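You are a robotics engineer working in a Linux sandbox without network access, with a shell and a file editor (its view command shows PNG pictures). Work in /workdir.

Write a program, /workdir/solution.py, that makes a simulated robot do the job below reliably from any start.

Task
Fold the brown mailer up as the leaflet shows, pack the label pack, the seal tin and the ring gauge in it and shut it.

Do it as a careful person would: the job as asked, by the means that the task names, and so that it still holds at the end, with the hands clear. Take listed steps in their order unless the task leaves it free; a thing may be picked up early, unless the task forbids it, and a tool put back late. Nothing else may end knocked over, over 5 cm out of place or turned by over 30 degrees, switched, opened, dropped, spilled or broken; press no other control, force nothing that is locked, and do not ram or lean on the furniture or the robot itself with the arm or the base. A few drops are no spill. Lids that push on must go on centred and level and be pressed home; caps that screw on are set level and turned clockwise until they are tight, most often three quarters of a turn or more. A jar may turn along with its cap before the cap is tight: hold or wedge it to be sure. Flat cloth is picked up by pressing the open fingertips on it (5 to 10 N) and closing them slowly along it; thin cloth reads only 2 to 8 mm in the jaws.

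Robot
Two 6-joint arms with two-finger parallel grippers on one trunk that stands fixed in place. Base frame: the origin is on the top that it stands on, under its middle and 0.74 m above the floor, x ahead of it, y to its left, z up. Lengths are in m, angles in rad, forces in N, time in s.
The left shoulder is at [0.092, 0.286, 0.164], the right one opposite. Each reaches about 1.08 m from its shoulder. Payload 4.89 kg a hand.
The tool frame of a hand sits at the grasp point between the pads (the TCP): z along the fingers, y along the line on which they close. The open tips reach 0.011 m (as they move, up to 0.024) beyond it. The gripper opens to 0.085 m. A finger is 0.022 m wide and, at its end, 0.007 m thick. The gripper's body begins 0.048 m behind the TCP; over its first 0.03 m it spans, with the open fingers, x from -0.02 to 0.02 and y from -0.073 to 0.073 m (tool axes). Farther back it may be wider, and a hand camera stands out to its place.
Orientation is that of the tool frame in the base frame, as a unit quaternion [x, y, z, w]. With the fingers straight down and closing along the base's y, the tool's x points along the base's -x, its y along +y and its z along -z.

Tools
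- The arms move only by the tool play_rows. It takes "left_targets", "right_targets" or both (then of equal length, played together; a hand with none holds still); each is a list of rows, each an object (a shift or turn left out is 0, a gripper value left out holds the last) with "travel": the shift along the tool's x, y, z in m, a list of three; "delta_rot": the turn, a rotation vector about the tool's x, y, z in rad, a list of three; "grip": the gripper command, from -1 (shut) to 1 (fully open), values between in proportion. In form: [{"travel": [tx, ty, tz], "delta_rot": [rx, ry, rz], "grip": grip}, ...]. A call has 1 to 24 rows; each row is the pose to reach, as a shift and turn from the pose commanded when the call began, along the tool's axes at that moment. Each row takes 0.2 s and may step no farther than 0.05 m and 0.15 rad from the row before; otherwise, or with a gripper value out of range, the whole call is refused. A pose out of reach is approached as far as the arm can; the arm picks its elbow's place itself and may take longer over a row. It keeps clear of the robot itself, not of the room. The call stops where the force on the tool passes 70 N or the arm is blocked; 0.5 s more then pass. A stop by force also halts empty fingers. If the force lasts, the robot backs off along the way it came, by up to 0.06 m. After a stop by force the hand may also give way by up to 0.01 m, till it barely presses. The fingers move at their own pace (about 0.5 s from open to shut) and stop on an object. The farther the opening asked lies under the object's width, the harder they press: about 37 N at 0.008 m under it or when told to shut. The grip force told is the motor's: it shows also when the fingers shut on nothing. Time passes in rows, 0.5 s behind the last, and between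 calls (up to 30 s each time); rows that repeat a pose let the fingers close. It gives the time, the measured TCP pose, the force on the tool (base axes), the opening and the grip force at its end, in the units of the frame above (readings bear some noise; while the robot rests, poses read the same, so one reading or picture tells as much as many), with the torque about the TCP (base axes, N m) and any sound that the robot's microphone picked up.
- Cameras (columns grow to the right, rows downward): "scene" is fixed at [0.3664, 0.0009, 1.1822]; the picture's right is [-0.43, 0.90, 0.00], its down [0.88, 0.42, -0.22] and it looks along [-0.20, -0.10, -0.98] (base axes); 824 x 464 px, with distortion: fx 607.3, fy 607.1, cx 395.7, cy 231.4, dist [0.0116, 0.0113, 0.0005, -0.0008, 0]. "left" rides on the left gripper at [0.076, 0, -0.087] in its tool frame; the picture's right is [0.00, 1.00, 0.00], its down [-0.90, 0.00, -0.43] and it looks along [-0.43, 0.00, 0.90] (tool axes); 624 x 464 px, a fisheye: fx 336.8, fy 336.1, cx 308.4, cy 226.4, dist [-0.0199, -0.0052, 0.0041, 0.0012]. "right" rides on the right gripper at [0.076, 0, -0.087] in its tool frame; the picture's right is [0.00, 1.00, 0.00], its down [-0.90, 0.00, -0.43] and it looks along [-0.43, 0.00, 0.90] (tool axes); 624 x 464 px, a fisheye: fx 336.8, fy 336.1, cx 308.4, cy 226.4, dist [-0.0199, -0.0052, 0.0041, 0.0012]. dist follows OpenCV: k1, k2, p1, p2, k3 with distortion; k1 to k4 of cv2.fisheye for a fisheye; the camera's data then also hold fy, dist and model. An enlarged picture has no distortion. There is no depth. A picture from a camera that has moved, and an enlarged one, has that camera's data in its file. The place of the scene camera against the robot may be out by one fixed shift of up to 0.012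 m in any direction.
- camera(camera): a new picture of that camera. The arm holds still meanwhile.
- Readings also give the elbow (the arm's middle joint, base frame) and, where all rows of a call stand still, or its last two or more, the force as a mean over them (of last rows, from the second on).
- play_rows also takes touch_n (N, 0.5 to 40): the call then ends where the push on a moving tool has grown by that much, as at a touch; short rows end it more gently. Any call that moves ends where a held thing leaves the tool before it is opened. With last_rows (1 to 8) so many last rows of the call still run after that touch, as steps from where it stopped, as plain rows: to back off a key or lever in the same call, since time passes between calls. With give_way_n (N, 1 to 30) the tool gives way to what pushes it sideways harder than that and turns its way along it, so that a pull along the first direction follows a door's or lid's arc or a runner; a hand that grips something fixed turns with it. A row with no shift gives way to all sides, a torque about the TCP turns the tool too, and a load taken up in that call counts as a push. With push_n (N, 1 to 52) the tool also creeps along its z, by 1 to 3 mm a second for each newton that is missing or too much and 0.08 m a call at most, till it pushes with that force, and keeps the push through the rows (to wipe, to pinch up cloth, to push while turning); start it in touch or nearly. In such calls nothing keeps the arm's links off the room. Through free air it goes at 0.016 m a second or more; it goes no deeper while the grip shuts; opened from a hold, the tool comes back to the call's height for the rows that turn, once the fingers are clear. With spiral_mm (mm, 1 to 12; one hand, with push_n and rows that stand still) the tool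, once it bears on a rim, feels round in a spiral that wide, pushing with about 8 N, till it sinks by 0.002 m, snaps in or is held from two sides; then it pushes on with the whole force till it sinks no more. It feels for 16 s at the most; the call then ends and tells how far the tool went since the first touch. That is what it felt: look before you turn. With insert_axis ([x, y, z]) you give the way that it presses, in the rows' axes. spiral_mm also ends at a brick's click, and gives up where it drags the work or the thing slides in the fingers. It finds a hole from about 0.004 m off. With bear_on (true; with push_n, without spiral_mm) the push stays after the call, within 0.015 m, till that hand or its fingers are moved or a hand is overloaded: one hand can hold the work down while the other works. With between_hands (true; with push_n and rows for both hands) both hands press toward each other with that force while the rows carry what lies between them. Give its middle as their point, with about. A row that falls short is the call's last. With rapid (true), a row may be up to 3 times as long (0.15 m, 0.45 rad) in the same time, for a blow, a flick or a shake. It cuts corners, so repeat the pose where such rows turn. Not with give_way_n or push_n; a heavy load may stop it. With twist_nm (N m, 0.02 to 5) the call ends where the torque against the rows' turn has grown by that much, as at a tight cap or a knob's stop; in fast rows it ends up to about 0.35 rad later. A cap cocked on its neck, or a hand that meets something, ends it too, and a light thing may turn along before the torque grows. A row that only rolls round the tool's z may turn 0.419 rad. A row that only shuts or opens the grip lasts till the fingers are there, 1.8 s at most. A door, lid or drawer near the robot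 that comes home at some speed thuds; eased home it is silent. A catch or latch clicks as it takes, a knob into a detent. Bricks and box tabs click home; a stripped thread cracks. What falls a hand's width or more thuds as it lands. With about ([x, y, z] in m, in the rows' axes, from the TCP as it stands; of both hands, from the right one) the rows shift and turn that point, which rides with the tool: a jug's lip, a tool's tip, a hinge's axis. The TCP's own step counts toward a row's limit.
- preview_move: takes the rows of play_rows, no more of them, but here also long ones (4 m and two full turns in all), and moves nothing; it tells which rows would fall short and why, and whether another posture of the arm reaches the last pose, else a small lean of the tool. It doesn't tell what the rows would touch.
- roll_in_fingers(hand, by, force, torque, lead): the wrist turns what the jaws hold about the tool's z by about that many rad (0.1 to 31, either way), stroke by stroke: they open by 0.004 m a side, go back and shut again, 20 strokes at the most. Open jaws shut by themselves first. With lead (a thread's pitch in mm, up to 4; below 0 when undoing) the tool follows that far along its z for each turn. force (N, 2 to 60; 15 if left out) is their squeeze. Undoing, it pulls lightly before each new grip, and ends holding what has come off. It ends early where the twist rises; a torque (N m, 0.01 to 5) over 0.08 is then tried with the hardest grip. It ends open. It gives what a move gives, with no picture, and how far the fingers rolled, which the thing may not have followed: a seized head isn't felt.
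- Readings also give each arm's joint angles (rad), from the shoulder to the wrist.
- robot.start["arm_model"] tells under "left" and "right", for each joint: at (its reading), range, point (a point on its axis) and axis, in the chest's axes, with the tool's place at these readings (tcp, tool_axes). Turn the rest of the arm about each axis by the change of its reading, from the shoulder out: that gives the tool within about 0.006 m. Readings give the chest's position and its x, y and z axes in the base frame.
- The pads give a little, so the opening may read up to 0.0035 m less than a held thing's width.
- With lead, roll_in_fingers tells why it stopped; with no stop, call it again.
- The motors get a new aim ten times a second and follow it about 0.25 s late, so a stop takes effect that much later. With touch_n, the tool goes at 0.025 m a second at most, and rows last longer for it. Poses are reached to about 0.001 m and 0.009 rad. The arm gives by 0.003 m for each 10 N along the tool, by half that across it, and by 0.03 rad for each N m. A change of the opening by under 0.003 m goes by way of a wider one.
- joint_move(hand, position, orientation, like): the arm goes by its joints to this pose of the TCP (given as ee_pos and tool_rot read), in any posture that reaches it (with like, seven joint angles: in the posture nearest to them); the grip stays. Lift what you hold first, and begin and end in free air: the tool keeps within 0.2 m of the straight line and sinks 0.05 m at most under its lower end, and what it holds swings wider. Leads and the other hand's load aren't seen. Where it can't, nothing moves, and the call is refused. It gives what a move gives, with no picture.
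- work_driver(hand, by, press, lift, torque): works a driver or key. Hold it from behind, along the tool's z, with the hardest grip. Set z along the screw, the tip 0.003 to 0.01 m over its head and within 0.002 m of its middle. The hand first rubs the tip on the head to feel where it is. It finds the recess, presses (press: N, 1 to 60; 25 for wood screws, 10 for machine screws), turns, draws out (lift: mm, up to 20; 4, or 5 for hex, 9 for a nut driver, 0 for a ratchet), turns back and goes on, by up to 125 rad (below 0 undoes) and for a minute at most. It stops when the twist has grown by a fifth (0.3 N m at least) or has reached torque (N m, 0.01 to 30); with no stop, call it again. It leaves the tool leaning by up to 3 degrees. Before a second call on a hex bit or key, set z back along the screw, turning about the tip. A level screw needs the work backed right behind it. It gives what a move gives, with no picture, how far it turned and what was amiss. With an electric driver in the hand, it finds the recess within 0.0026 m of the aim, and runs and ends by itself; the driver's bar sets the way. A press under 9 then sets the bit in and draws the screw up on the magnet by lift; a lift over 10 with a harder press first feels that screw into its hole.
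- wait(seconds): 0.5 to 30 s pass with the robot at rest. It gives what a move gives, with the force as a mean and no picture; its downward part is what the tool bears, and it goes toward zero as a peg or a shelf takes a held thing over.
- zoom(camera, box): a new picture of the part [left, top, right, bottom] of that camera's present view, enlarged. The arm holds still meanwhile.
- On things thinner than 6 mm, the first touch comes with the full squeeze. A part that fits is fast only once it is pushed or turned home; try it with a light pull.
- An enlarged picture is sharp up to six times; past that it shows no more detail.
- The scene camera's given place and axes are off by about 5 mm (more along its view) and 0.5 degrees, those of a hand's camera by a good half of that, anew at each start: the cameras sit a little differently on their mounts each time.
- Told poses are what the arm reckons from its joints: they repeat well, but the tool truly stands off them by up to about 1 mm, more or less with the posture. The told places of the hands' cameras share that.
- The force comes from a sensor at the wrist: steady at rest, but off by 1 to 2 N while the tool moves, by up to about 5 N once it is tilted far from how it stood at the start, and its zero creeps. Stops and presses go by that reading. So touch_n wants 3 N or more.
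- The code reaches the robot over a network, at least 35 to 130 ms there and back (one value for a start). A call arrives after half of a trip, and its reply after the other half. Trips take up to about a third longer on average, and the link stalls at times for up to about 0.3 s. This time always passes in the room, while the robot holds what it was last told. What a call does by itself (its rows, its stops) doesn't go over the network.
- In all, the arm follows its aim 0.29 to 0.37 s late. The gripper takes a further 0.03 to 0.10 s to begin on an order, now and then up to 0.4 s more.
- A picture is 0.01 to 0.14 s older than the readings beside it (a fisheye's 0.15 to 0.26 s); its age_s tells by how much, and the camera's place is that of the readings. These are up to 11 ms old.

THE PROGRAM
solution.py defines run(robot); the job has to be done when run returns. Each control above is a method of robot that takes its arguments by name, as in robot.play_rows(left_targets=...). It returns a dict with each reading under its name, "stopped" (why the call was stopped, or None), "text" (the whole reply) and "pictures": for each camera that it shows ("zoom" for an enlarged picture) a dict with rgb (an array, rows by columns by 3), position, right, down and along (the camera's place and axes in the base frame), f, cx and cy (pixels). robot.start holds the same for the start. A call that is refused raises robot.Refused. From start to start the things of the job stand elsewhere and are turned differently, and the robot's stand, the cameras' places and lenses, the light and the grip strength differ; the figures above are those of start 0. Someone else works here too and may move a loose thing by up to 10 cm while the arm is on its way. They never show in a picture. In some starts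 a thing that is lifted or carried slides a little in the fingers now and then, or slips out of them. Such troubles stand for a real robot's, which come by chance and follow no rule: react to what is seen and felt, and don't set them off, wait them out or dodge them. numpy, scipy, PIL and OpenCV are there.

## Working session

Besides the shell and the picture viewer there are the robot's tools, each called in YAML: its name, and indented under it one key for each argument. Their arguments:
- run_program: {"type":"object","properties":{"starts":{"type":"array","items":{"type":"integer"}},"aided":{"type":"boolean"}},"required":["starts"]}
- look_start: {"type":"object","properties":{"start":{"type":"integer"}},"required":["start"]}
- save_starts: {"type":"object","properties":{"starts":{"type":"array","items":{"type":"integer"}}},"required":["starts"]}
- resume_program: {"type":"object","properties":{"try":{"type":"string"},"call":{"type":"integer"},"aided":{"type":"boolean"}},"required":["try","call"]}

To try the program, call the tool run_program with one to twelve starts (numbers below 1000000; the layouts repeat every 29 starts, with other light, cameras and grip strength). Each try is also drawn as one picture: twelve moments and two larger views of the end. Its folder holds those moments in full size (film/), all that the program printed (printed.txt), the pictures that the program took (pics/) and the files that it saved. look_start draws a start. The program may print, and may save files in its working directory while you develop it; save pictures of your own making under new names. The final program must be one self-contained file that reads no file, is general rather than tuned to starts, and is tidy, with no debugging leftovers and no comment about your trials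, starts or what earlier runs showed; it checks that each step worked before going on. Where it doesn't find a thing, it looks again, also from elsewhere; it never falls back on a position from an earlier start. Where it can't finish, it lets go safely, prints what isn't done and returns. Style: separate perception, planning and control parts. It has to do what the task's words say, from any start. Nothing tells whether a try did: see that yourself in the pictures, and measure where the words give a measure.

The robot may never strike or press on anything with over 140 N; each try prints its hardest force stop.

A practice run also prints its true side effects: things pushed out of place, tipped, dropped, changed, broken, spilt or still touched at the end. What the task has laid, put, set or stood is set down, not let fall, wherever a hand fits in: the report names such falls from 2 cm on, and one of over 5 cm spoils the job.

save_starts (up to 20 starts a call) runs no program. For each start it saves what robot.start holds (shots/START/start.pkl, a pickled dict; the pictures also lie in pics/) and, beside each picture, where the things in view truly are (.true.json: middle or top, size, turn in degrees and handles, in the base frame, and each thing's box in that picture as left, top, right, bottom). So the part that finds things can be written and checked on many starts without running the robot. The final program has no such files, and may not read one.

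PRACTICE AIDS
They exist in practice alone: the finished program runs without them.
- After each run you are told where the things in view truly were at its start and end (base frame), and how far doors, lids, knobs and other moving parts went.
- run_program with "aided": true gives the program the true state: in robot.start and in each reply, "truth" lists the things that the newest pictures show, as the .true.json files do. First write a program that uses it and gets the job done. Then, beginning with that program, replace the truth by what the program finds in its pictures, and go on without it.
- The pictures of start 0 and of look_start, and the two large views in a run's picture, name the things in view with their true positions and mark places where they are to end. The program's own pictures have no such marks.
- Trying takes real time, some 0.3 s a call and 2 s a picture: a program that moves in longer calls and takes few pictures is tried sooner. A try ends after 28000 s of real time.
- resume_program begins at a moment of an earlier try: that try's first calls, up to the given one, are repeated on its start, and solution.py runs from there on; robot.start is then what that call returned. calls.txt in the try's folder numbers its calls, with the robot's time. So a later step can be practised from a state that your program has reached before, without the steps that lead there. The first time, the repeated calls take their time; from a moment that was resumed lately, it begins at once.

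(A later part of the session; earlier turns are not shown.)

```bash
cd /workdir; cat src/c_plan.py src/d_control.py
```

```text
# ======================================================================================
# Planning
# ======================================================================================

ROOMY = 6.0  # more slack than this is no better
# One pose of a stroke: the tool's rotations to choose from (box frame), the TCP's place and an extra
# cost for each, the opening, the creases' angles then, and the panels that the fingers may touch.
Key = namedtuple('Key', 'rotations places cost opening angles touching')


def segment_gaps(a, b, c, d):
    """Distances between the segments a-b and c-d."""
    def dot(p, q):
        return np.einsum('...i,...i', p, q)
    u, v, w = b - a, d - c, a - c
    uu, uv, vv, uw, vw = dot(u, u), dot(u, v), dot(v, v), dot(u, w), dot(v, w)
    s = np.clip((uv * vw - vv * uw) / np.maximum(uu * vv - uv * uv, 1e-6), 0, 1)
    t = np.clip((uv * s + vw) / np.maximum(vv, 1e-6), 0, 1)
    s = np.clip((uv * t - uw) / np.maximum(uu, 1e-6), 0, 1)
    return np.linalg.norm(w + s[..., None] * u - t[..., None] * v, axis=-1)


def capsule_gap(mine, theirs):
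    gaps = segment_gaps(mine[0][:, :, None], mine[1][:, :, None], theirs[0][:, None], theirs[1][:, None])
    return (gaps - mine[2][:, None] - theirs[2]).min((1, 2))


def robot_slack(world, hand, points, opening, with_other, passing):
    """Room to spare between an arm and the rest of the robot. In passing, an arm needs little room from itself."""
    starts, ends, radii = mine = arm_capsules(points, opening)
    i, j = OWN_PAIRS
    own = segment_gaps(starts[:, i], ends[:, i], starts[:, j], ends[:, j]) - radii[i] - radii[j]
    theirs = arm_capsules(arm_points(OTHER[hand], world.joints[OTHER[hand]]), world.opening[OTHER[hand]])
    theirs[2][1:4] += 15  # the robot keeps farther from an upper arm than from a hand
    if with_other:
        theirs = theirs[0].reshape(1, -1, 3), theirs[1].reshape(1, -1, 3), np.tile(theirs[2], len(theirs[0]))
    else:
        theirs = theirs[0][:1, :1], theirs[1][:1, :1], theirs[2][:1]
    return np.min([(own.min(1) - 44) * (10 if passing else 1), (capsule_gap(mine, MAST) - 10) / 2,
                   (capsule_gap(mine, theirs) - 20) / 2], 0)


def card_gaps(box, angles, centres, within, spared):
    """How far points are from the card, where that is less than within; spared(panel) tells which points to skip."""
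    gaps = np.full(centres.shape[:-1], np.inf, np.float32)
    for name, frame in panel_frames(angles).items():
        back = np.linalg.inv(box @ frame).astype(np.float32)
        off = abs(centres @ back[2, :3] + (back[2, 3] - np.float32(CARD / 2)))
        near = np.nonzero((off < within) & ~spared(name))
        normals, offsets = EDGES[name]
        beside = (normals @ back[:2, :3] @ centres[near].T + (normals @ back[:2, 3] - offsets)[:, None]).max(0)
        gaps[near] = np.minimum(gaps[near], np.hypot(np.maximum(beside, 0), off[near]) - CARD / 2)
    return gaps


def room_slack(world, hand, points, opening, angles, touching):
    """Room to spare between an arm and the card, the table, the leaflet, the arms' feet and the loose things."""
    spheres = np.vstack([hand_spheres(opening), world.loads.get(hand, np.zeros((0, 4)))])
    from_tip = tip_reach(opening) - spheres[:, 2]
    axes = np.stack([points['x'], points['y'], points['z']], 1)
    links = [points['wrist2'], (points['wrist2'] + points['wrist3']) / 2, (points['wrist1'] + points['wrist2']) / 2]
    links += [points['wrist1'] - back * points['fore'] for back in range(0, 390, 55)]
    inner = [points['shoulder'] + rise * points['upper'] for rise in range(0, 430, 70)]
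    inner += [points['shoulder'] + aside * points['side'] for aside in (-15, 50)]
    centres = np.concatenate([spheres[:, :3] @ axes + points['tcp'][:, None], np.stack(links + inner, 1)], 1)
    centres = centres.astype(np.float32)
    from_tip = np.append(from_tip, [300] * len(links + inner))
    reach = np.append(spheres[:, 3], [48] * len(links) + [55] * len(inner)) + np.clip(0.1 * from_tip - 4, -2, 8)
    fingers = from_tip < (75 if 'deep' in touching else 40)
    over_table = (centres[..., 0] < world.table_edge + 15 + reach) & ~(fingers & ('table' in touching))
    from_foot = np.hypot(centres[..., 0] - SHOULDER[0], abs(centres[..., 1]) - SHOULDER[1]) - FOOT_ROOM
    from_foot[:, -len(inner):] = np.inf
    gaps = np.minimum(np.where(over_table, centres[..., 2], np.inf), world.from_leaflet(centres))
    gaps = np.minimum(gaps, np.maximum(from_foot, centres[..., 2] - SHOULDER[2]))
    for name, thing in world.things.items():
        length, width = SIZES[name]
        off = (centres[..., :2] - thing[:2, 3]) @ thing[:2, :2]
        beside = (np.linalg.norm(off, axis=-1) - width / 2 if length == width
                  else (abs(off) - (length / 2, width / 2)).max(-1))
        gap = np.hypot(np.maximum(beside, 0), np.maximum(centres[..., 2] - thing[2, 3] - THING_HEIGHT, 0))
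        gaps = np.minimum(gaps, np.where(fingers & (name in touching), np.inf, gap))
    if world.box is not None:
        gaps = np.minimum(gaps, card_gaps(world.box, angles, centres, (reach + 27).astype(np.float32),
                                          lambda panel: fingers & (panel in touching)))
    return np.minimum((gaps - reach).min(1), 25)


def card_slack(world, with_arms=True):
    """Room to spare between the card and the leaflet or the robot, whose feet flat card slides under."""
    spheres, frames = robot_spheres(world, False), placed_panels(world.box, world.angles)
    if not with_arms:
        spheres = spheres[np.isin(abs(spheres[:, 1]), (0, SHOULDER[1]))]
    rim = on_panels(frames, RIM_PANEL, RIM_PLACE)
    flat = {name: rim[RIM_PANEL == number, 2].max() < 12 for number, name in enumerate(PANELS)}
    gaps = card_gaps(world.box, world.angles, spheres[:, :3], spheres[:, 3] + 27, flat.get)
    return min((gaps - spheres[:, 3]).min(), world.from_leaflet(rim).min())


def check_card(scenes, with_arms=True):
    if any(card_slack(scene, with_arms) < 2 for scene in scenes):
        raise Blocked('the card has no room')


def slack(world, hand, joints, opening, angles=None, touching=(), with_other=True, passing=False):
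    """Room to spare for rows of joint angles; below 0 is too near."""
    if len(joints) > 500:
        return np.concatenate([slack(world, hand, part, opening, angles, touching, with_other, passing)
                               for part in np.array_split(joints, 1 + len(joints) // 400)])
    points = arm_points(hand, joints)
    room = robot_slack(world, hand, points, opening, with_other, passing)
    free = room > 0
    if free.any():
        points = {name: value[free] for name, value in points.items()}
        room[free] = np.minimum(room[free], room_slack(world, hand, points, opening, angles or world.angles, touching))
    return room


def leaning(leans, rolls):
    """Rotations of a downward tool: its wrist leans towards each (X, Y), its x axis points at each roll."""
    rotations = [turn((-y, x, 0), 1) @ turn(UP, roll) for x, y in leans for roll in rolls]
    return np.array(rotations) @ np.diag([1.0, -1, -1])


LEANS = [(x, y) for x in range(-70, 71, 10) for y in range(-70, 71, 10) if np.hypot(x, y) < 73]
ANY_WAY = leaning(LEANS, range(0, 360, 15))


def lean_cost(rotations, lean, weight):
    """Grows as the tool's axis strays from the given lean; weight is the cost at about 30 degrees."""
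    return weight * 7.5 * (1 - rotations[:, :, 2] @ leaning([lean], [0])[0][:, 2])


def tip_places(rotations, point, normal, gap=0.0):
    """TCP places at which the shut fingertips stand by gap off a surface, their middle over point."""
    depth = -np.einsum('i,nij,kj->nk', normal, rotations, SHUT_TIP - (0, 0, 24)).min(1)
    return point + (depth + gap)[:, None] * normal - 24 * rotations[:, :, 2]


def plan_stroke(world, hand, keys, with_other=True, sway=()):
    """The cheapest smooth chain of poses through the keys: its cost and the poses in the base frame.
    There must be room also if the back wall, and the lid with it, sways to these angles."""
    best, last, layers = np.zeros(1), world.joints[hand][None], []
    for number, key in enumerate(keys):
        poses = world.box @ pose(key.rotations, key.places)
        joints, room = joints_for(hand, poses)
        chosen = np.flatnonzero((room > 0.04) & (key.cost < 30))
        total, came_from = key.cost + 100 * np.clip(0.25 - room, 0, None) ** 2, np.zeros(len(poses), int)
        for part in np.array_split(chosen, 1 + len(chosen) // 200):
            moves = (joints[part] ** 2).sum(1)[:, None] + (last ** 2).sum(1) - 2 * joints[part] @ last.T
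            if layers:
                alike = poses[part, :3, :3].reshape(-1, 9) @ layers[-1][0][:, :3, :3].reshape(-1, 9).T
                steps = best + 25 * moves + 1e6 * ((moves > 1.5) | (alike < 1 + 2 * np.cos(np.radians(19))))
            else:
                steps = best + 0.3 * moves
            total[part] += steps.min(1)
            came_from[part] = steps.argmin(1)
        chosen = chosen[total[chosen] < 1e5]
        spare = np.full(len(chosen), np.inf)
        for swayed in [{}] + [{'back wall': angle} for angle in sway]:
            if len(chosen):
                spare = np.minimum(spare, slack(world, hand, joints[chosen], key.opening,
                                                {**world.angles, **key.angles, **swayed}, key.touching, with_other))
                chosen, spare = chosen[spare > 0], spare[spare > 0]
        if not len(chosen):
            raise Blocked(f'the {hand} hand has no room at pose {number + 1} of {len(keys)}')
        best, last = total[chosen] + 0.3 * np.clip(ROOMY - spare, 0, None) ** 2, joints[chosen]
        layers.append((poses[chosen], came_from[chosen]))
    index, chain = best.argmin(), []
    for poses, came_from in reversed(layers):
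        chain.insert(0, poses[index])
        index = came_from[index]
    return best.min(), chain


def plan_fixed(hand, key, panel, scenes, with_other=True):
    """The best of a key's poses for a hand that stays with a panel through the scenes (worlds).
    Returns its cost and its pose in each scene."""
    on_panel = np.linalg.inv(panel_frames(scenes[0].angles)[panel]) @ pose(key.rotations, key.places)
    chosen, cost, last = np.argsort(key.cost), np.array(key.cost, float), None
    for scene in scenes:
        joints, room = joints_for(hand, scene.frame(panel) @ on_panel[chosen])
        moves = ((joints - (scene.joints[hand] if last is None else last)) ** 2).sum(1)
        cost[chosen] += 100 * np.clip(0.25 - room, 0, None) ** 2 + (0.3 * moves if last is None else 0)
        usable = np.flatnonzero((room > 0.04) & ((moves < 4) | (last is None)))[:2000]
        spare = slack(scene, hand, joints[usable], key.opening, None, key.touching, with_other)
        cost[chosen[usable]] += 0.3 * np.clip(ROOMY - spare, 0, None) ** 2
        chosen, last = chosen[usable[spare > 0]], joints[usable[spare > 0]]
        if not len(chosen):
            raise Blocked(f'the {hand} hand has no room at the {panel}')
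    best = chosen[cost[chosen].argmin()]
    return cost[best], [scene.frame(panel) @ on_panel[best] for scene in scenes]


def pose_costs(world, hand, poses, opening, touching=(), with_other=True):
    """For each pose, a cost that grows as room gets scarce; infinite where there is none."""
    joints, room = joints_for(hand, poses)
    spare = np.full(len(joints), -1.0)
    if (room > 0.04).any():
        spare[room > 0.04] = slack(world, hand, joints[room > 0.04], opening, None, touching, with_other)
    cost = 100 * np.clip(0.25 - room, 0, None) ** 2 + 0.3 * np.clip(ROOMY - spare, 0, None) ** 2
    return np.where(spare > 0, cost, np.inf)


def plan_travel(world, hand, goal, opening):
    """A way through free air from where the arm is to a pose: legs of (poses, slack along them)."""
    start = tool_poses(hand, world.joints[hand])[0]
    random = np.random.default_rng(0)
    stops = [start, goal]
    for end in (start, goal):
        stops += [shifted(end, UP * rise - end[:3, 2] * back)
                  for rise in (0, 25, 70, 150, 260) for back in (0, 25, 70, 150) if rise or back]
        stops += [shifted(end, random.normal(0, spread, 3) + UP * spread / 2) for spread in (18, 30, 70) * 25]
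    for share in random.random(80):
        stop = between(start, goal, share)
        stops.append(pose(turn(random.normal(0, 1, 3), 15) @ stop[:3, :3],
                          stop[:3, 3] + random.normal((80, 0, 140), 90)))
    joints, room = joints_for(hand, np.array(stops))
    joints[0] = world.joints[hand]
    spare = slack(world, hand, joints, opening, passing=True)
    usable = np.flatnonzero(((room > 0.04) & (spare > 3)) | (np.arange(len(stops)) < 2))
    joints, spare, places = joints[usable], spare[usable], np.array(stops)[usable, :3, 3]
    lengths = (np.linalg.norm(places[:, None] - places, axis=-1)
               + 120 * np.linalg.norm(joints[:, None] - joints, axis=-1))
    costs, legs = lengths + 60, {}
    for _ in range(400):
        before, route = dijkstra(costs, indices=0, return_predecessors=True)[1], [1]
        while route[0] > 0:
            route.insert(0, before[route[0]])
        if route[0] < 0:
            break
        fresh = [leg for leg in zip(route, route[1:]) if leg not in legs]
        if not fresh:
            return [legs[leg] for leg in zip(route, route[1:])]
        for i, j in fresh:
            shares = np.linspace(0, 1, int(lengths[i, j] / 6) + 2)
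            along = joints[i] + shares[:, None] * (joints[j] - joints[i])
            room = slack(world, hand, along, opening, passing=True)
            # Keep well clear, except close to an end that is itself tight.
            wanted = np.minimum(min(spare[i], 8) - 0.7 + 0.06 * lengths[i, j] * shares,
                                min(spare[j], 8) - 0.7 + 0.06 * lengths[i, j] * (1 - shares))
            legs[i, j] = tool_poses(hand, along), room
            if (room < np.minimum(wanted, 8)).any():
                # Legs that pass the same spot are likely to fail too.
                spot = legs[i, j][0][room.argmin(), :3, 3]
                costs += (costs > 0) * 120 * np.exp(-(segment_gaps(places[:, None], places, spot, spot) / 35) ** 2)
                costs[i, j] = costs[j, i] = 0
    raise Blocked(f'the {hand} hand finds no way')

# ======================================================================================
# Control
# ======================================================================================

ROW_TIME = 0.2


class Arms:
    """Moves the hands along poses in the base frame and keeps the world's arms up to date."""

    def __init__(self, robot, world):
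        self.robot, self.world, self.reading, self.clicks = robot, world, {}, 0
        self.note(robot.start)
        self.aim = {hand: self.pose(hand) for hand in HANDS}
        self.asked = dict(world.opening)

    def note(self, reply):
        self.reading = {**{k: v for k, v in self.reading.items() if 'mean' not in k}, **reply}
        self.clicks += reply.get('text', '').count('click')
        for hand in HANDS:
            self.world.joints[hand] = np.delete(self.reading[f'{hand}_joint angles'], 2)
            self.world.opening[hand] = np.clip(1000 * self.reading[f'{hand}_grip_width'], 0, MAX_OPENING)
        return reply

    def pose(self, hand):
        return pose(Rotation.from_quat(self.reading[f'{hand}_tool_rot']).as_matrix(),
                    1000 * np.array(self.reading[f'{hand}_ee_pos']))

    def force(self, hand):
        return np.array(self.reading.get(f'{hand}_mean force', self.reading[f'{hand}_ft_force']))

    def wait(self, seconds):
        self.note(self.robot.wait(seconds=seconds))

    def settle(self, hand):
        """Make the robot's commanded pose the known one; only in free air."""
        here = self.pose(hand)
        self.note(self.robot.joint_move(hand=hand, position=(here[:3, 3] / 1000).tolist(),
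                                        orientation=Rotation.from_matrix(here[:3, :3]).as_quat().tolist(),
                                        like=list(self.reading[f'{hand}_joint angles'])))
        self.aim[hand] = here

    def play(self, hand, rows):
        """Play rows of (pose, opening). A force stop or a row that falls short is a failure; card that
        slides off the fingers ends a call too, and then the rest is played (grips are checked elsewhere)."""
        while rows:
            batch, back = rows[:24], np.linalg.inv(self.aim[hand])
            targets = [{'travel': ((back @ frame)[:3, 3] / 1000).tolist(),
                        'delta_rot': Rotation.from_matrix((back @ frame)[:3, :3]).as_rotvec().tolist(),
                        'grip': float(np.clip(2 * opening / MAX_OPENING - 1, -1, 1))} for frame, opening in batch]
            reply = self.note(self.robot.play_rows(**{f'{hand}_targets': targets}))
            self.aim[hand], self.asked[hand] = batch[-1]
            stopped, other = reply['stopped'], OTHER[hand]
            if stopped:
                kept, self.aim = self.aim[other], {each: self.pose(each) for each in HANDS}
                row = re.search(r'row (\d+)', stopped)
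                if 'held thing' not in stopped:
                    raise Failed(f'the {hand} hand was stopped: {stopped}')
                if hand in self.world.loads:
                    raise Slipped(f'a thing slipped out of the {hand} hand')
                if apart(kept, self.aim[other])[0] > 1:
                    self.move(other, [kept], 10)
                done = int(row[1]) if row else len(batch)
                rows = self.rows((self.aim[hand], batch[done - 1][1]), [batch[done - 1]], 60) + rows[done:]
            elif 'short' in reply['text'] or apart(self.pose(hand), self.aim[hand])[0] > 25:
                self.aim[hand] = self.pose(hand)
                raise Blocked(f'the {hand} arm fell short of its way')
            else:
                rows = rows[24:]

    def rows(self, start, stops, speed):
        """Rows that lead from start through the stops, all (pose, opening), at a speed in mm/s."""
        rows = []
        for (a, opening_a), (b, opening_b) in zip([start] + stops, stops):
            distance, angle = apart(a, b)
            count = int(np.ceil(max(distance / speed / ROW_TIME, angle / min(0.14, 0.003 * speed), 1e-3)))
            rows += [(between(a, b, k / count), opening_a + (opening_b - opening_a) * k / count)
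                     for k in range(1, count + 1)]
        return rows

    def move(self, hand, stops, speed=60, stay=0):
        """Go through poses or (pose, opening) pairs in straight lines, then stay for some rows."""
        pairs = []
        for stop in stops:
            pairs.append(stop if isinstance(stop, tuple) else (stop, pairs[-1][1] if pairs else self.asked[hand]))
        self.play(hand, self.rows((self.aim[hand], self.asked[hand]), pairs, speed) + pairs[-1:] * stay)

    def nudge(self, hand, by, speed=60, stay=0):
        self.move(hand, [shifted(self.aim[hand], by)], speed, stay)

    def grip(self, hand, opening):
        self.play(hand, [(self.aim[hand], opening)] * 2)

    def travel(self, hand, goal, opening=None):
        """Go through free air to a pose, slowly where there is little room. The fingers shut before, or open after."""
        now = self.world.opening[hand]
        opening = self.asked[hand] if opening is None else opening
        width = min(opening, self.asked[hand])
        if width < self.asked[hand] and slack(self.world, hand, self.world.joints[hand][None], now)[0] < 20:
            self.grip(hand, width)
            if self.world.opening[hand] > width + 2:
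                self.grip(hand, now)
                raise Failed(f'the {hand} fingers are not clear')
        rows, last = [], self.aim[hand]
        for poses, spare in plan_travel(self.world, hand, goal, now if hand in self.world.loads else width):
            for k in range(1, len(poses)):
                distance, angle = apart(last, poses[min(k + 1, len(poses) - 1)])
                share = np.clip(spare[max(0, k - 4):k + 12].min() / 22, 0.3, 1)
                if k == len(poses) - 1 or distance > 44 * share or angle > 0.135 * share ** 0.5:
                    rows += self.rows((last, width), [(poses[k], width)], 240)
                    last = poses[k]
            rows.append(rows[-1])
        self.play(hand, rows + [(goal, opening)] * (1 + 2 * (opening > width)))

    def press(self, hand, direction, newtons, unloaded, most=14):
        """Creep along a direction until the hand pushes with this force; returns the way gone, or None."""
        gone = 0.0
        while True:
            missing = newtons + (self.force(hand) - unloaded) @ direction
            if missing < 0.15 * newtons:
                return gone
            if gone >= most:
                return None
            step = float(np.clip(missing / 2.8, 0.8, 5))
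            self.nudge(hand, direction * step, speed=10, stay=2)
            gone += step

    def push(self, hand, direction, newtons, unloaded, most=14):
        gone = self.press(hand, direction, newtons, unloaded, most)
        if gone is None:
            raise Failed(f'the {hand} hand feels nothing where the card should be')
        return gone


class ImaginedArms(Arms):
    """Arms that move only in an imagined world, and feel there what they expect."""

    def __init__(self, arms, world):
        self.world, self.aim, self.asked, self.clicks = world, dict(arms.aim), dict(arms.asked), 0

    def pose(self, hand):
        return self.aim[hand]

    def force(self, hand):
        return np.zeros(3)

    def wait(self, seconds):
        pass

    def play(self, hand, rows):
        self.aim[hand], self.asked[hand] = rows[-1]
        self.world.joints[hand], self.world.opening[hand] = joints_for(hand, self.aim[hand])[0][0], self.asked[hand]

    def press(self, *_):
        return 0.0
```

```bash
cd /workdir; cat src/c2_keys.py
```

```text
# ---- strokes ----

TIP_CLEAR = 0.3  # a fingertip that catches a flat edge stays this far above the table


def push_key(world, crease, angle, spot, gap=0.0):
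    """The shut fingertips on the outer face of a flap folded to angle; spot is on the flat blank.
    They should point at the face, but behind a back ear there may only be room to hook round its end."""
    angles = {crease: angle}
    frame = panel_frames({**world.angles, **angles})[crease]
    normal = -frame[:3, 2]
    along = ANY_WAY.transpose(0, 2, 1) @ normal
    give = 2.5 * along ** 2 @ (0.4, 1.0, 0.3)
    places = tip_places(ANY_WAY, apply(frame, (*spot, 0)), normal, gap or -give)
    weight = 15 if 'back ear' in crease and angle < 45 else 60
    cost = weight * np.clip(0.3 + along[:, 2], 0, None) ** 2 + along[:, 1] ** 2 + lean_cost(ANY_WAY, (0, 0), 0.5)
    return Key(ANY_WAY, places, cost, 0, angles, family(crease) + (PANELS[crease].parent,))


def lift_keys(world, crease, edge, outward, folds):
    """An upright fingertip that bears on a flap's free edge and takes it up along its arc."""
    outward = np.array([*outward, 0.0]) / np.hypot(*outward)
    across = np.cross(UP, outward)[:2]
    heading = np.degrees(np.arctan2(outward[1], outward[0]))
    rotations = leaning([across * lean for lean in range(-20, 21, 5)], (heading, heading + 180))
    level = tip_places(rotations, UP * TIP_CLEAR, UP) + 11 * outward
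    keys = []
    for fold in folds:
        frame = panel_frames({**world.angles, crease: fold})[crease]
        sink = np.interp(fold, (36, 60, 90), (0, 12, 18))
        point = apply(frame, (*edge, 0))
        if fold > 90:
            point = point - frame[:3, :3] @ PANELS[crease].out * sink
        else:
            point = point - UP * sink
        keys.append(Key(rotations, level + point, lean_cost(rotations, (0, 0), 8), 0, {crease: fold},
                        family(crease) + ('table',)))
    return keys


def edge_key(world, crease, angle, edge, gap=0.0, overlap=16):
    """The side of the shut fingers against the free edge of a flap that stands off the table."""
    frame = panel_frames({**world.angles, crease: angle})[crease]
    away = PANELS[crease].out
    along = abs(ANY_WAY.transpose(0, 2, 1) @ away)
    half = np.maximum(along[:, :2] @ (11, 5.7), along[:, :2] @ (7, 12.7)) - 1.5 * along[:, 1] ** 2
    places = apply(frame, (*edge, 0)) + (half + gap)[:, None] * away - (24 - overlap) * ANY_WAY[:, :, 2]
    cost = lean_cost(ANY_WAY, 10 * away[:2], 2) + 60 * np.clip(ANY_WAY[:, :, 2] @ away, 0, None) ** 2
    return Key(ANY_WAY, places, cost, 0, {crease: angle}, family(crease))


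def roll_keys(world, side):
    """The fingers raise a side wall, open, roll it over the ears and squeeze it upright.
    The leading finger pushes; the trailing one ends outside and keeps the outer wall up.
    At the end they rise, since the tabs would jam on the floor if the wall were dragged down.
    The camera is kept to the front, away from the lid; at first the wrist may have to skew the fingers for that."""
    sign, outer = SIDES[side], f'{side} outer wall'
    touching = family(outer) + (f'{side} front ear', f'{side} back ear')

    def key(fold, roll, along, opening, thick, beyond=0, lean=0):
        """A spot of the leading finger (thick: from its pad; beyond: from its tip) on the inner wall."""
        first = min(0.8 * roll, 90)
        angles = {outer: fold, f'{side} wall top': first, f'{side} inner wall': roll - first}
        spot = apply(panel_frames(angles)[f'{side} inner wall'], (sign * (167.1 + along), -2, 0))
        rotations = leaning([(sign * lean, y) for y in range(-20, 1, 5)], range(240, 301, 5) if roll < 100 else [270])
        outward = rotations[:, :, 1] * np.sign(sign * rotations[:, :1, 1])
        opening = 95.5 - abs(spot[0]) if opening is None else opening
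        places = (spot + (opening / 2 + thick) * outward + (beyond - tip_reach(opening)) * rotations[:, :, 2]
                  + np.outer(11 * abs(rotations[:, 2, 0]), UP) * (beyond == 0))
        cost = lean_cost(rotations, (sign * lean, -5), 3) + (10 + opening) * rotations[:, 1, 1] ** 2
        return Key(rotations, places, cost, opening, angles, touching + ('deep',) * (roll > 130))
    start = world.angles[outer]
    keys = [key(start, 0, 64, 0, 30, 28, 15)._replace(touching=())]
    keys += [key(fold, 0, 64, opening, 10.5, 26, lean) for fold, opening, lean in zip(
        np.linspace(start, 90, 7), (0, 0, 0, 16, 32, 48, 64), (15, 15, 15, 10, 5, 0, 0))]
    keys += [key(90, roll, along, 64, thick) for roll, along, thick in (
        (20, 44, 10), (40, 44, 6), (65, 45, 5), (90, 47, 3), (105, 48, 0))]
    return keys + [key(90, roll, along, None, 0)
                   for roll, along in ((120, 50), (140, 56), (156, 58), (168, 53), (180, 46))]


def shut_keys(world, sign):
    """The open fingers astride the lid's front edge: the rear one brings the lid down, and the front one
    folds the tuck flap in, so that it enters behind the front wall. The hand leans to its own side (sign)."""
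    def key(lid, tuck, on_lid, on_tuck=None, lean=0, opening=0, gaps=(0, 0)):
        angles = {'lid': lid, 'tuck flap': tuck, 'back wall': world.angles['back wall'] if any(gaps) else 90}
        frames = panel_frames({**world.angles, **angles})
        rear = apply(frames['lid'], (0, 233 - on_lid, -gaps[0]))
        span = opening * turn((1, 0, 0), -lean) @ (0, -1, 0)
        if on_tuck:
            span = apply(frames['tuck flap'], (0, 233 + on_tuck, -gaps[1])) - rear
        opening = np.linalg.norm(span)
        y, x = span / opening, np.array([1.0, 0, 0])
        rotations = np.array([turn(y, tilt) @ np.column_stack([x * flip, y * flip, np.cross(x, y)])
                              for tilt in range(-25, 26, 5) for flip in (1, -1)])
        z = rotations[:, :, 2]
        places = rear + span / 2 - tip_reach(opening) * z - 11 * abs(z[:, :1]) * np.cross(x, y)
        return Key(rotations, places, 30 * (z[:, 0] + 0.34 * sign) ** 2, opening, angles, ('lid', 'tuck flap'))
    start, rest = world.angles['lid'], world.angles['tuck flap']
    return ([key(start, rest, -10, 36, gaps=(11, 6)), key(start, 80, 12, 37, gaps=(7, 0))]
            + [key(max(lid, start), tuck, on_lid, on_tuck) for lid, tuck, on_lid, on_tuck in (
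                (8, 82, 17, 39), (22, 84, 25, 40), (36, 88, 32, 40), (50, 96, 38, 40), (50, 110, 38, 38),
                (50, 124, 38, 36), (57, 123, 38, 35), (64, 118, 38, 32), (68, 114, 38, 30))]
            + [key(lid, tuck, 36, lean=lean, opening=opening) for lid, tuck, lean, opening in (
                (69, 101, -17, 50), (72, 98, -3, 66), (80, 93, 0, 70), (87, 90, 0, 70), (93, 90, 0, 70))])


# ---- holding, carrying, looking ----

def plan_hold(hand, spot, lean, scenes, with_other=False):
    """The shut fingertips on a part of the blank that lies flat."""
    flat = [name for name, frame in panel_frames(scenes[0].angles).items() if frame[2, 2] > 0.99]
    places = tip_places(ANY_WAY, np.array([*spot, CARD]), UP)
    cost = lean_cost(ANY_WAY, lean, 3) + 30 * np.clip(0.8 + ANY_WAY[:, 2, 2], 0, None)
    return plan_fixed(hand, Key(ANY_WAY, places, cost, 0, {}, (*flat, 'table')), 'floor', scenes, with_other)[1][0]


def plan_rim_hold(world, hand):
    """The shut fingertips on the top of a side wall, just outside the lid's way."""
    sign = world.sign(hand)
    rotations = leaning([(sign * x, y) for x in (5, 10, 15, 20) for y in range(-20, 21, 10)], (0, 180))
    places = (sign * 99.0, -5, 70.5) - 24 * rotations[:, :, 2]
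    key = Key(rotations, places, lean_cost(rotations, (sign * 12, 0), 2), 0, {},
              family(f'{world.side(hand)} outer wall'))
    return plan_fixed(hand, key, 'floor', [world.imagine(angles={'lid': lid}) for lid in (0, 25, 52)])[1][0]


def plan_pinch(hand, panel, scenes, spots, with_other=True):
    """The fingers either side of the front wall or the tuck flap, from its free edge: a pose for each scene."""
    sign, frame = scenes[-1].sign(hand), panel_frames(scenes[0].angles)[panel]
    depth, crease = (-88, 'front wall') if panel == 'front wall' else (262, 'back wall')
    upright = leaning([(x, 0) for x in range(-40, 41, 10)], (0, 180))
    rotations = np.tile(frame[:3, :3] @ folded(crease, -90)[:3, :3] @ upright, (len(spots), 1, 1))
    tips = np.repeat(apply(frame, [(sign * x, depth, CARD / 2) for x in spots]), len(upright), 0)
    cost = np.tile(lean_cost(upright, (0, 0), 1), len(spots))
    key = Key(rotations, tips - 24 * rotations[:, :, 2], cost, 20, {}, (panel,))
    return plan_fixed(hand, key, panel, scenes, with_other)[1]


Carry = namedtuple('Carry', 'cost hand pick place grasp')
Shove = namedtuple('Shove', 'cost hand poses')


def grasp_pose(name, lean, flip, along):
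    """The tool in a thing's frame: across its width, somewhere along its length, the wrist leaning that way too."""
    rotation = leaning([(lean, 0)], (flip,))[0]
    height = 5 + 11 * abs(rotation[2, 0])
    tips = np.array([along, 0, height - 5 * rotation[2, 2]])
    return pose(rotation, tips - (tip_reach(SIZES[name][1]) - 5) * rotation[:, 2])


def above(at, rise):
    """A pose over another, drawn back a little along the tool."""
    return shifted(at, rise * UP - 0.3 * rise * at[..., :3, 2])


def pick_opening(name):
    return SIZES[name][1] + 13


def plan_carry(world, hand, name, targets):
    """The cheapest grasp that suits both where a thing lies and one of the targets (frames for it)."""
    def costs(poses, touching):
        flat = [pose_costs(world, hand, each, pick_opening(name), ('table', 'floor', *touching)) for each in poses]
        return sum(flat).reshape(poses[0].shape[:2])

    def joints(poses):
        return joints_for(hand, poses)[0].reshape(*poses.shape[:2], 6)
    is_round = SIZES[name][0] == SIZES[name][1]
    lying = world.things[name] @ pose([turn(UP, yaw) for yaw in range(0, 360, 15 if is_round else 180)])
    beneath = [other for other, at in world.things.items() if apart(at, world.things[name])[0] < 45]
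    ways = np.array(list(itertools.product(range(0, 61, 5), (0, 180), (0,) if is_round else (0, -12, 12, 24))))
    grasps = np.array([grasp_pose(name, *way) for way in ways])
    picks = lying[:, None] @ grasps
    to_pick = costs([shifted(picks, rise * UP) for rise in (0, 45)], beneath)
    to_pick += ways[:, 0] / 20 + np.maximum(ways[:, 0] - 40, 0) / 3 + abs(ways[:, 2]) / 10
    usable = np.isfinite(to_pick).any(0)
    if not usable.any():
        return Carry(np.inf, hand, None, None, None)
    grasps, picks, places = grasps[usable], picks[:, usable], targets[:, None] @ grasps[usable]
    swing = ((joints(picks)[:, None] - joints(places)) ** 2).sum(-1)
    total = to_pick[:, None, usable] + costs([above(places, rise) for rise in (0, 25, 55)], SIZES) + 0.2 * swing
    i, j, k = np.unravel_index(total.argmin(), total.shape)
    return Carry(total[i, j, k], hand, picks[i, k], places[j, k], grasps[k])


def plan_shove(world, hand, name):
    """The shut fingertips push a thing along the table, the way that it gains the most room."""
    thing, best = world.things[name], Shove(np.inf, hand, None)
    body = apply(thing, thing_spheres(name)[:, :3]) - thing[:3, 3]
    for heading, aside in itertools.product(yaw_of(thing) + np.arange(0, 360, 45), (0, -15, 15)):
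        ahead, left, _ = turn(UP, heading).T
        room = spot_room(world, name, thing[:3, 3] + np.outer((25, 50, 75), ahead), [world.box] * 2)
        if room[-1] > -25 and room[1] >= min(room[0], 0):
            rotations = leaning([lean for lean in LEANS if np.hypot(*lean) < 46], heading + np.arange(0, 360, 90))
            behind = thing[:3, 3] + ((body @ ahead).min() - 26) * ahead + aside * left
            start = pose(rotations, tip_places(rotations, behind, UP, 4))
            stops = [shifted(start, by) for by in (30 * UP, 0, 45 * ahead, 85 * ahead, 75 * ahead + 30 * UP)]
            cost = lean_cost(rotations, (0, 0), 1) + abs(aside) / 10 - min(room[-1], 30) / 5
            for number, stop in enumerate(stops):
                cost += pose_costs(world, hand, stop, 0, ('table',) if number < 2 else ('table', name))
            if cost.min() < best.cost:
                best = Shove(cost.min(), hand, [stop[cost.argmin()] for stop in stops])
    return best


def swung_aside(hand):
    """Poses in which an idle arm points in various directions, high over the table."""
    return tool_poses(hand, np.radians([(pan, 8, 78, 86, 90, 0) for pan in (0, -25, -50, -75, -100, 20)]))


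def plan_view(world, hand, target, heading, height, distance, roll=0):
    """A pose whose camera looks at a point from about this heading (base frame), angle of height and distance.
    The point lies above the fingers in the picture; roll 0 has the picture upright."""
    views, costs = [], []
    for turned, raised, rolled in itertools.product(range(-30, 31, 10), range(-10, 21, 5), range(-180, 180, 15)):
        level = turn(UP, heading + turned) @ np.array([[0.0, 0, -1], [1, 0, 0], [0, -1, 0]])
        axes = level @ turn((1, 0, 0), -(height + raised)) @ turn(UP, rolled)
        views.append(pose(axes @ turn((1, 0, 0), -6), target - distance * axes[:, 2]))
        off = (rolled - roll + 180) % 360 - 180
        costs.append((turned / 15) ** 2 + (raised / 8) ** 2 + (off / 40) ** 2)
    poses = np.array(views) @ np.linalg.inv(CAMERA_MOUNT)
    swing = ((joints_for(hand, poses)[0] - world.joints[hand]) ** 2).sum(1)
    costs = np.array(costs) + 0.1 * swing + 8 * (1 + poses[:, 2, 2])
    best = np.argsort(costs)[:900]
    costs = costs[best] + 3 * pose_costs(world, hand, poses[best], MAX_OPENING, with_other=False)
    if not np.isfinite(costs).any():
        raise Failed(f'the {hand} camera has no room')
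    return poses[best[costs.argmin()]]


# ---- where to work ----

def flat_distance(boxes, points):
    """How far points on the table are from the flat blank, at the nearest of several places of it."""
    local = np.array([apply(np.linalg.inv(box), points)[:, :2] for box in boxes])
    return np.min([(local @ normals.T - offsets).max(-1) for normals, offsets in EDGES.values()], (0, 1))


def way_through(places):
    return [between(a, b, share) for a, b in zip(places, places[1:]) for share in np.linspace(0, 1, 12)]


def in_the_way(world, places):
    """The things that the flat blank would meet if it slid through these places."""
    return [name for name in world.things if flat_distance(
        way_through(places), apply(world.things[name], thing_spheres(name)[:, :3])).min() < 22]


def plan_places(world):
    """Where to raise the lid, far enough ahead for it to clear the mast, and where to do the rest:
    about midway between the arms, and on the table by a good margin."""
    if world.table_edge < 340:
        raise Failed('the table has no room for the mailer')
    x = min(np.clip(world.table_edge - 55, 325, 370), world.table_edge - 25)
    options = [(flat_pose(max(x, 353), y, 90), flat_pose(x, y, 90)) for y in (0, -20, 20, -40, 40)]
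    return min(options[:5 if x > 335 else 3], key=lambda places: len(in_the_way(world, [world.box, *places])))


def spot_room(world, name, spots, places):
    """Room to spare for a thing at spots on the table: from the blank's way, the robot, the edge and the others."""
    radius = np.hypot(*SIZES[name]) / 2
    rooms = [flat_distance(way_through(places), spots) - radius - 12, world.table_edge - spots[:, 0] - radius - 10,
             np.linalg.norm(spots[:, :2], axis=1) - 130, spots[:, 0] + 5]
    rooms += [np.linalg.norm((spots - SHOULDER * MIRROR[hand])[:, :2], axis=1) - 190 for hand in HANDS]
    rooms += [np.linalg.norm(spots - at[:3, 3], axis=1) - radius - SIZES[other][0] / 2 - 20
              for other, at in world.things.items() if other != name]
    return np.min(rooms, 0)


def free_spots(world, name, places):
    """Frames for a thing on the table, near it and with room around."""
    spots = grid(np.arange(0, 460, 10), np.arange(-680, 681, 10), [0.0])
    room = spot_room(world, name, spots, places)
    spots, room = spots[room > 0], room[room > 0]
    if not len(spots):
        raise Failed(f'there is no free place for the {name}')
    best = np.argsort(np.linalg.norm(spots - world.things[name][:3, 3], axis=1) - 8 * np.minimum(room, 20))[:24:4]
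    return np.array([pose(turn(UP, yaw), spot) for spot in spots[best] for yaw in range(0, 360, 30)])
```

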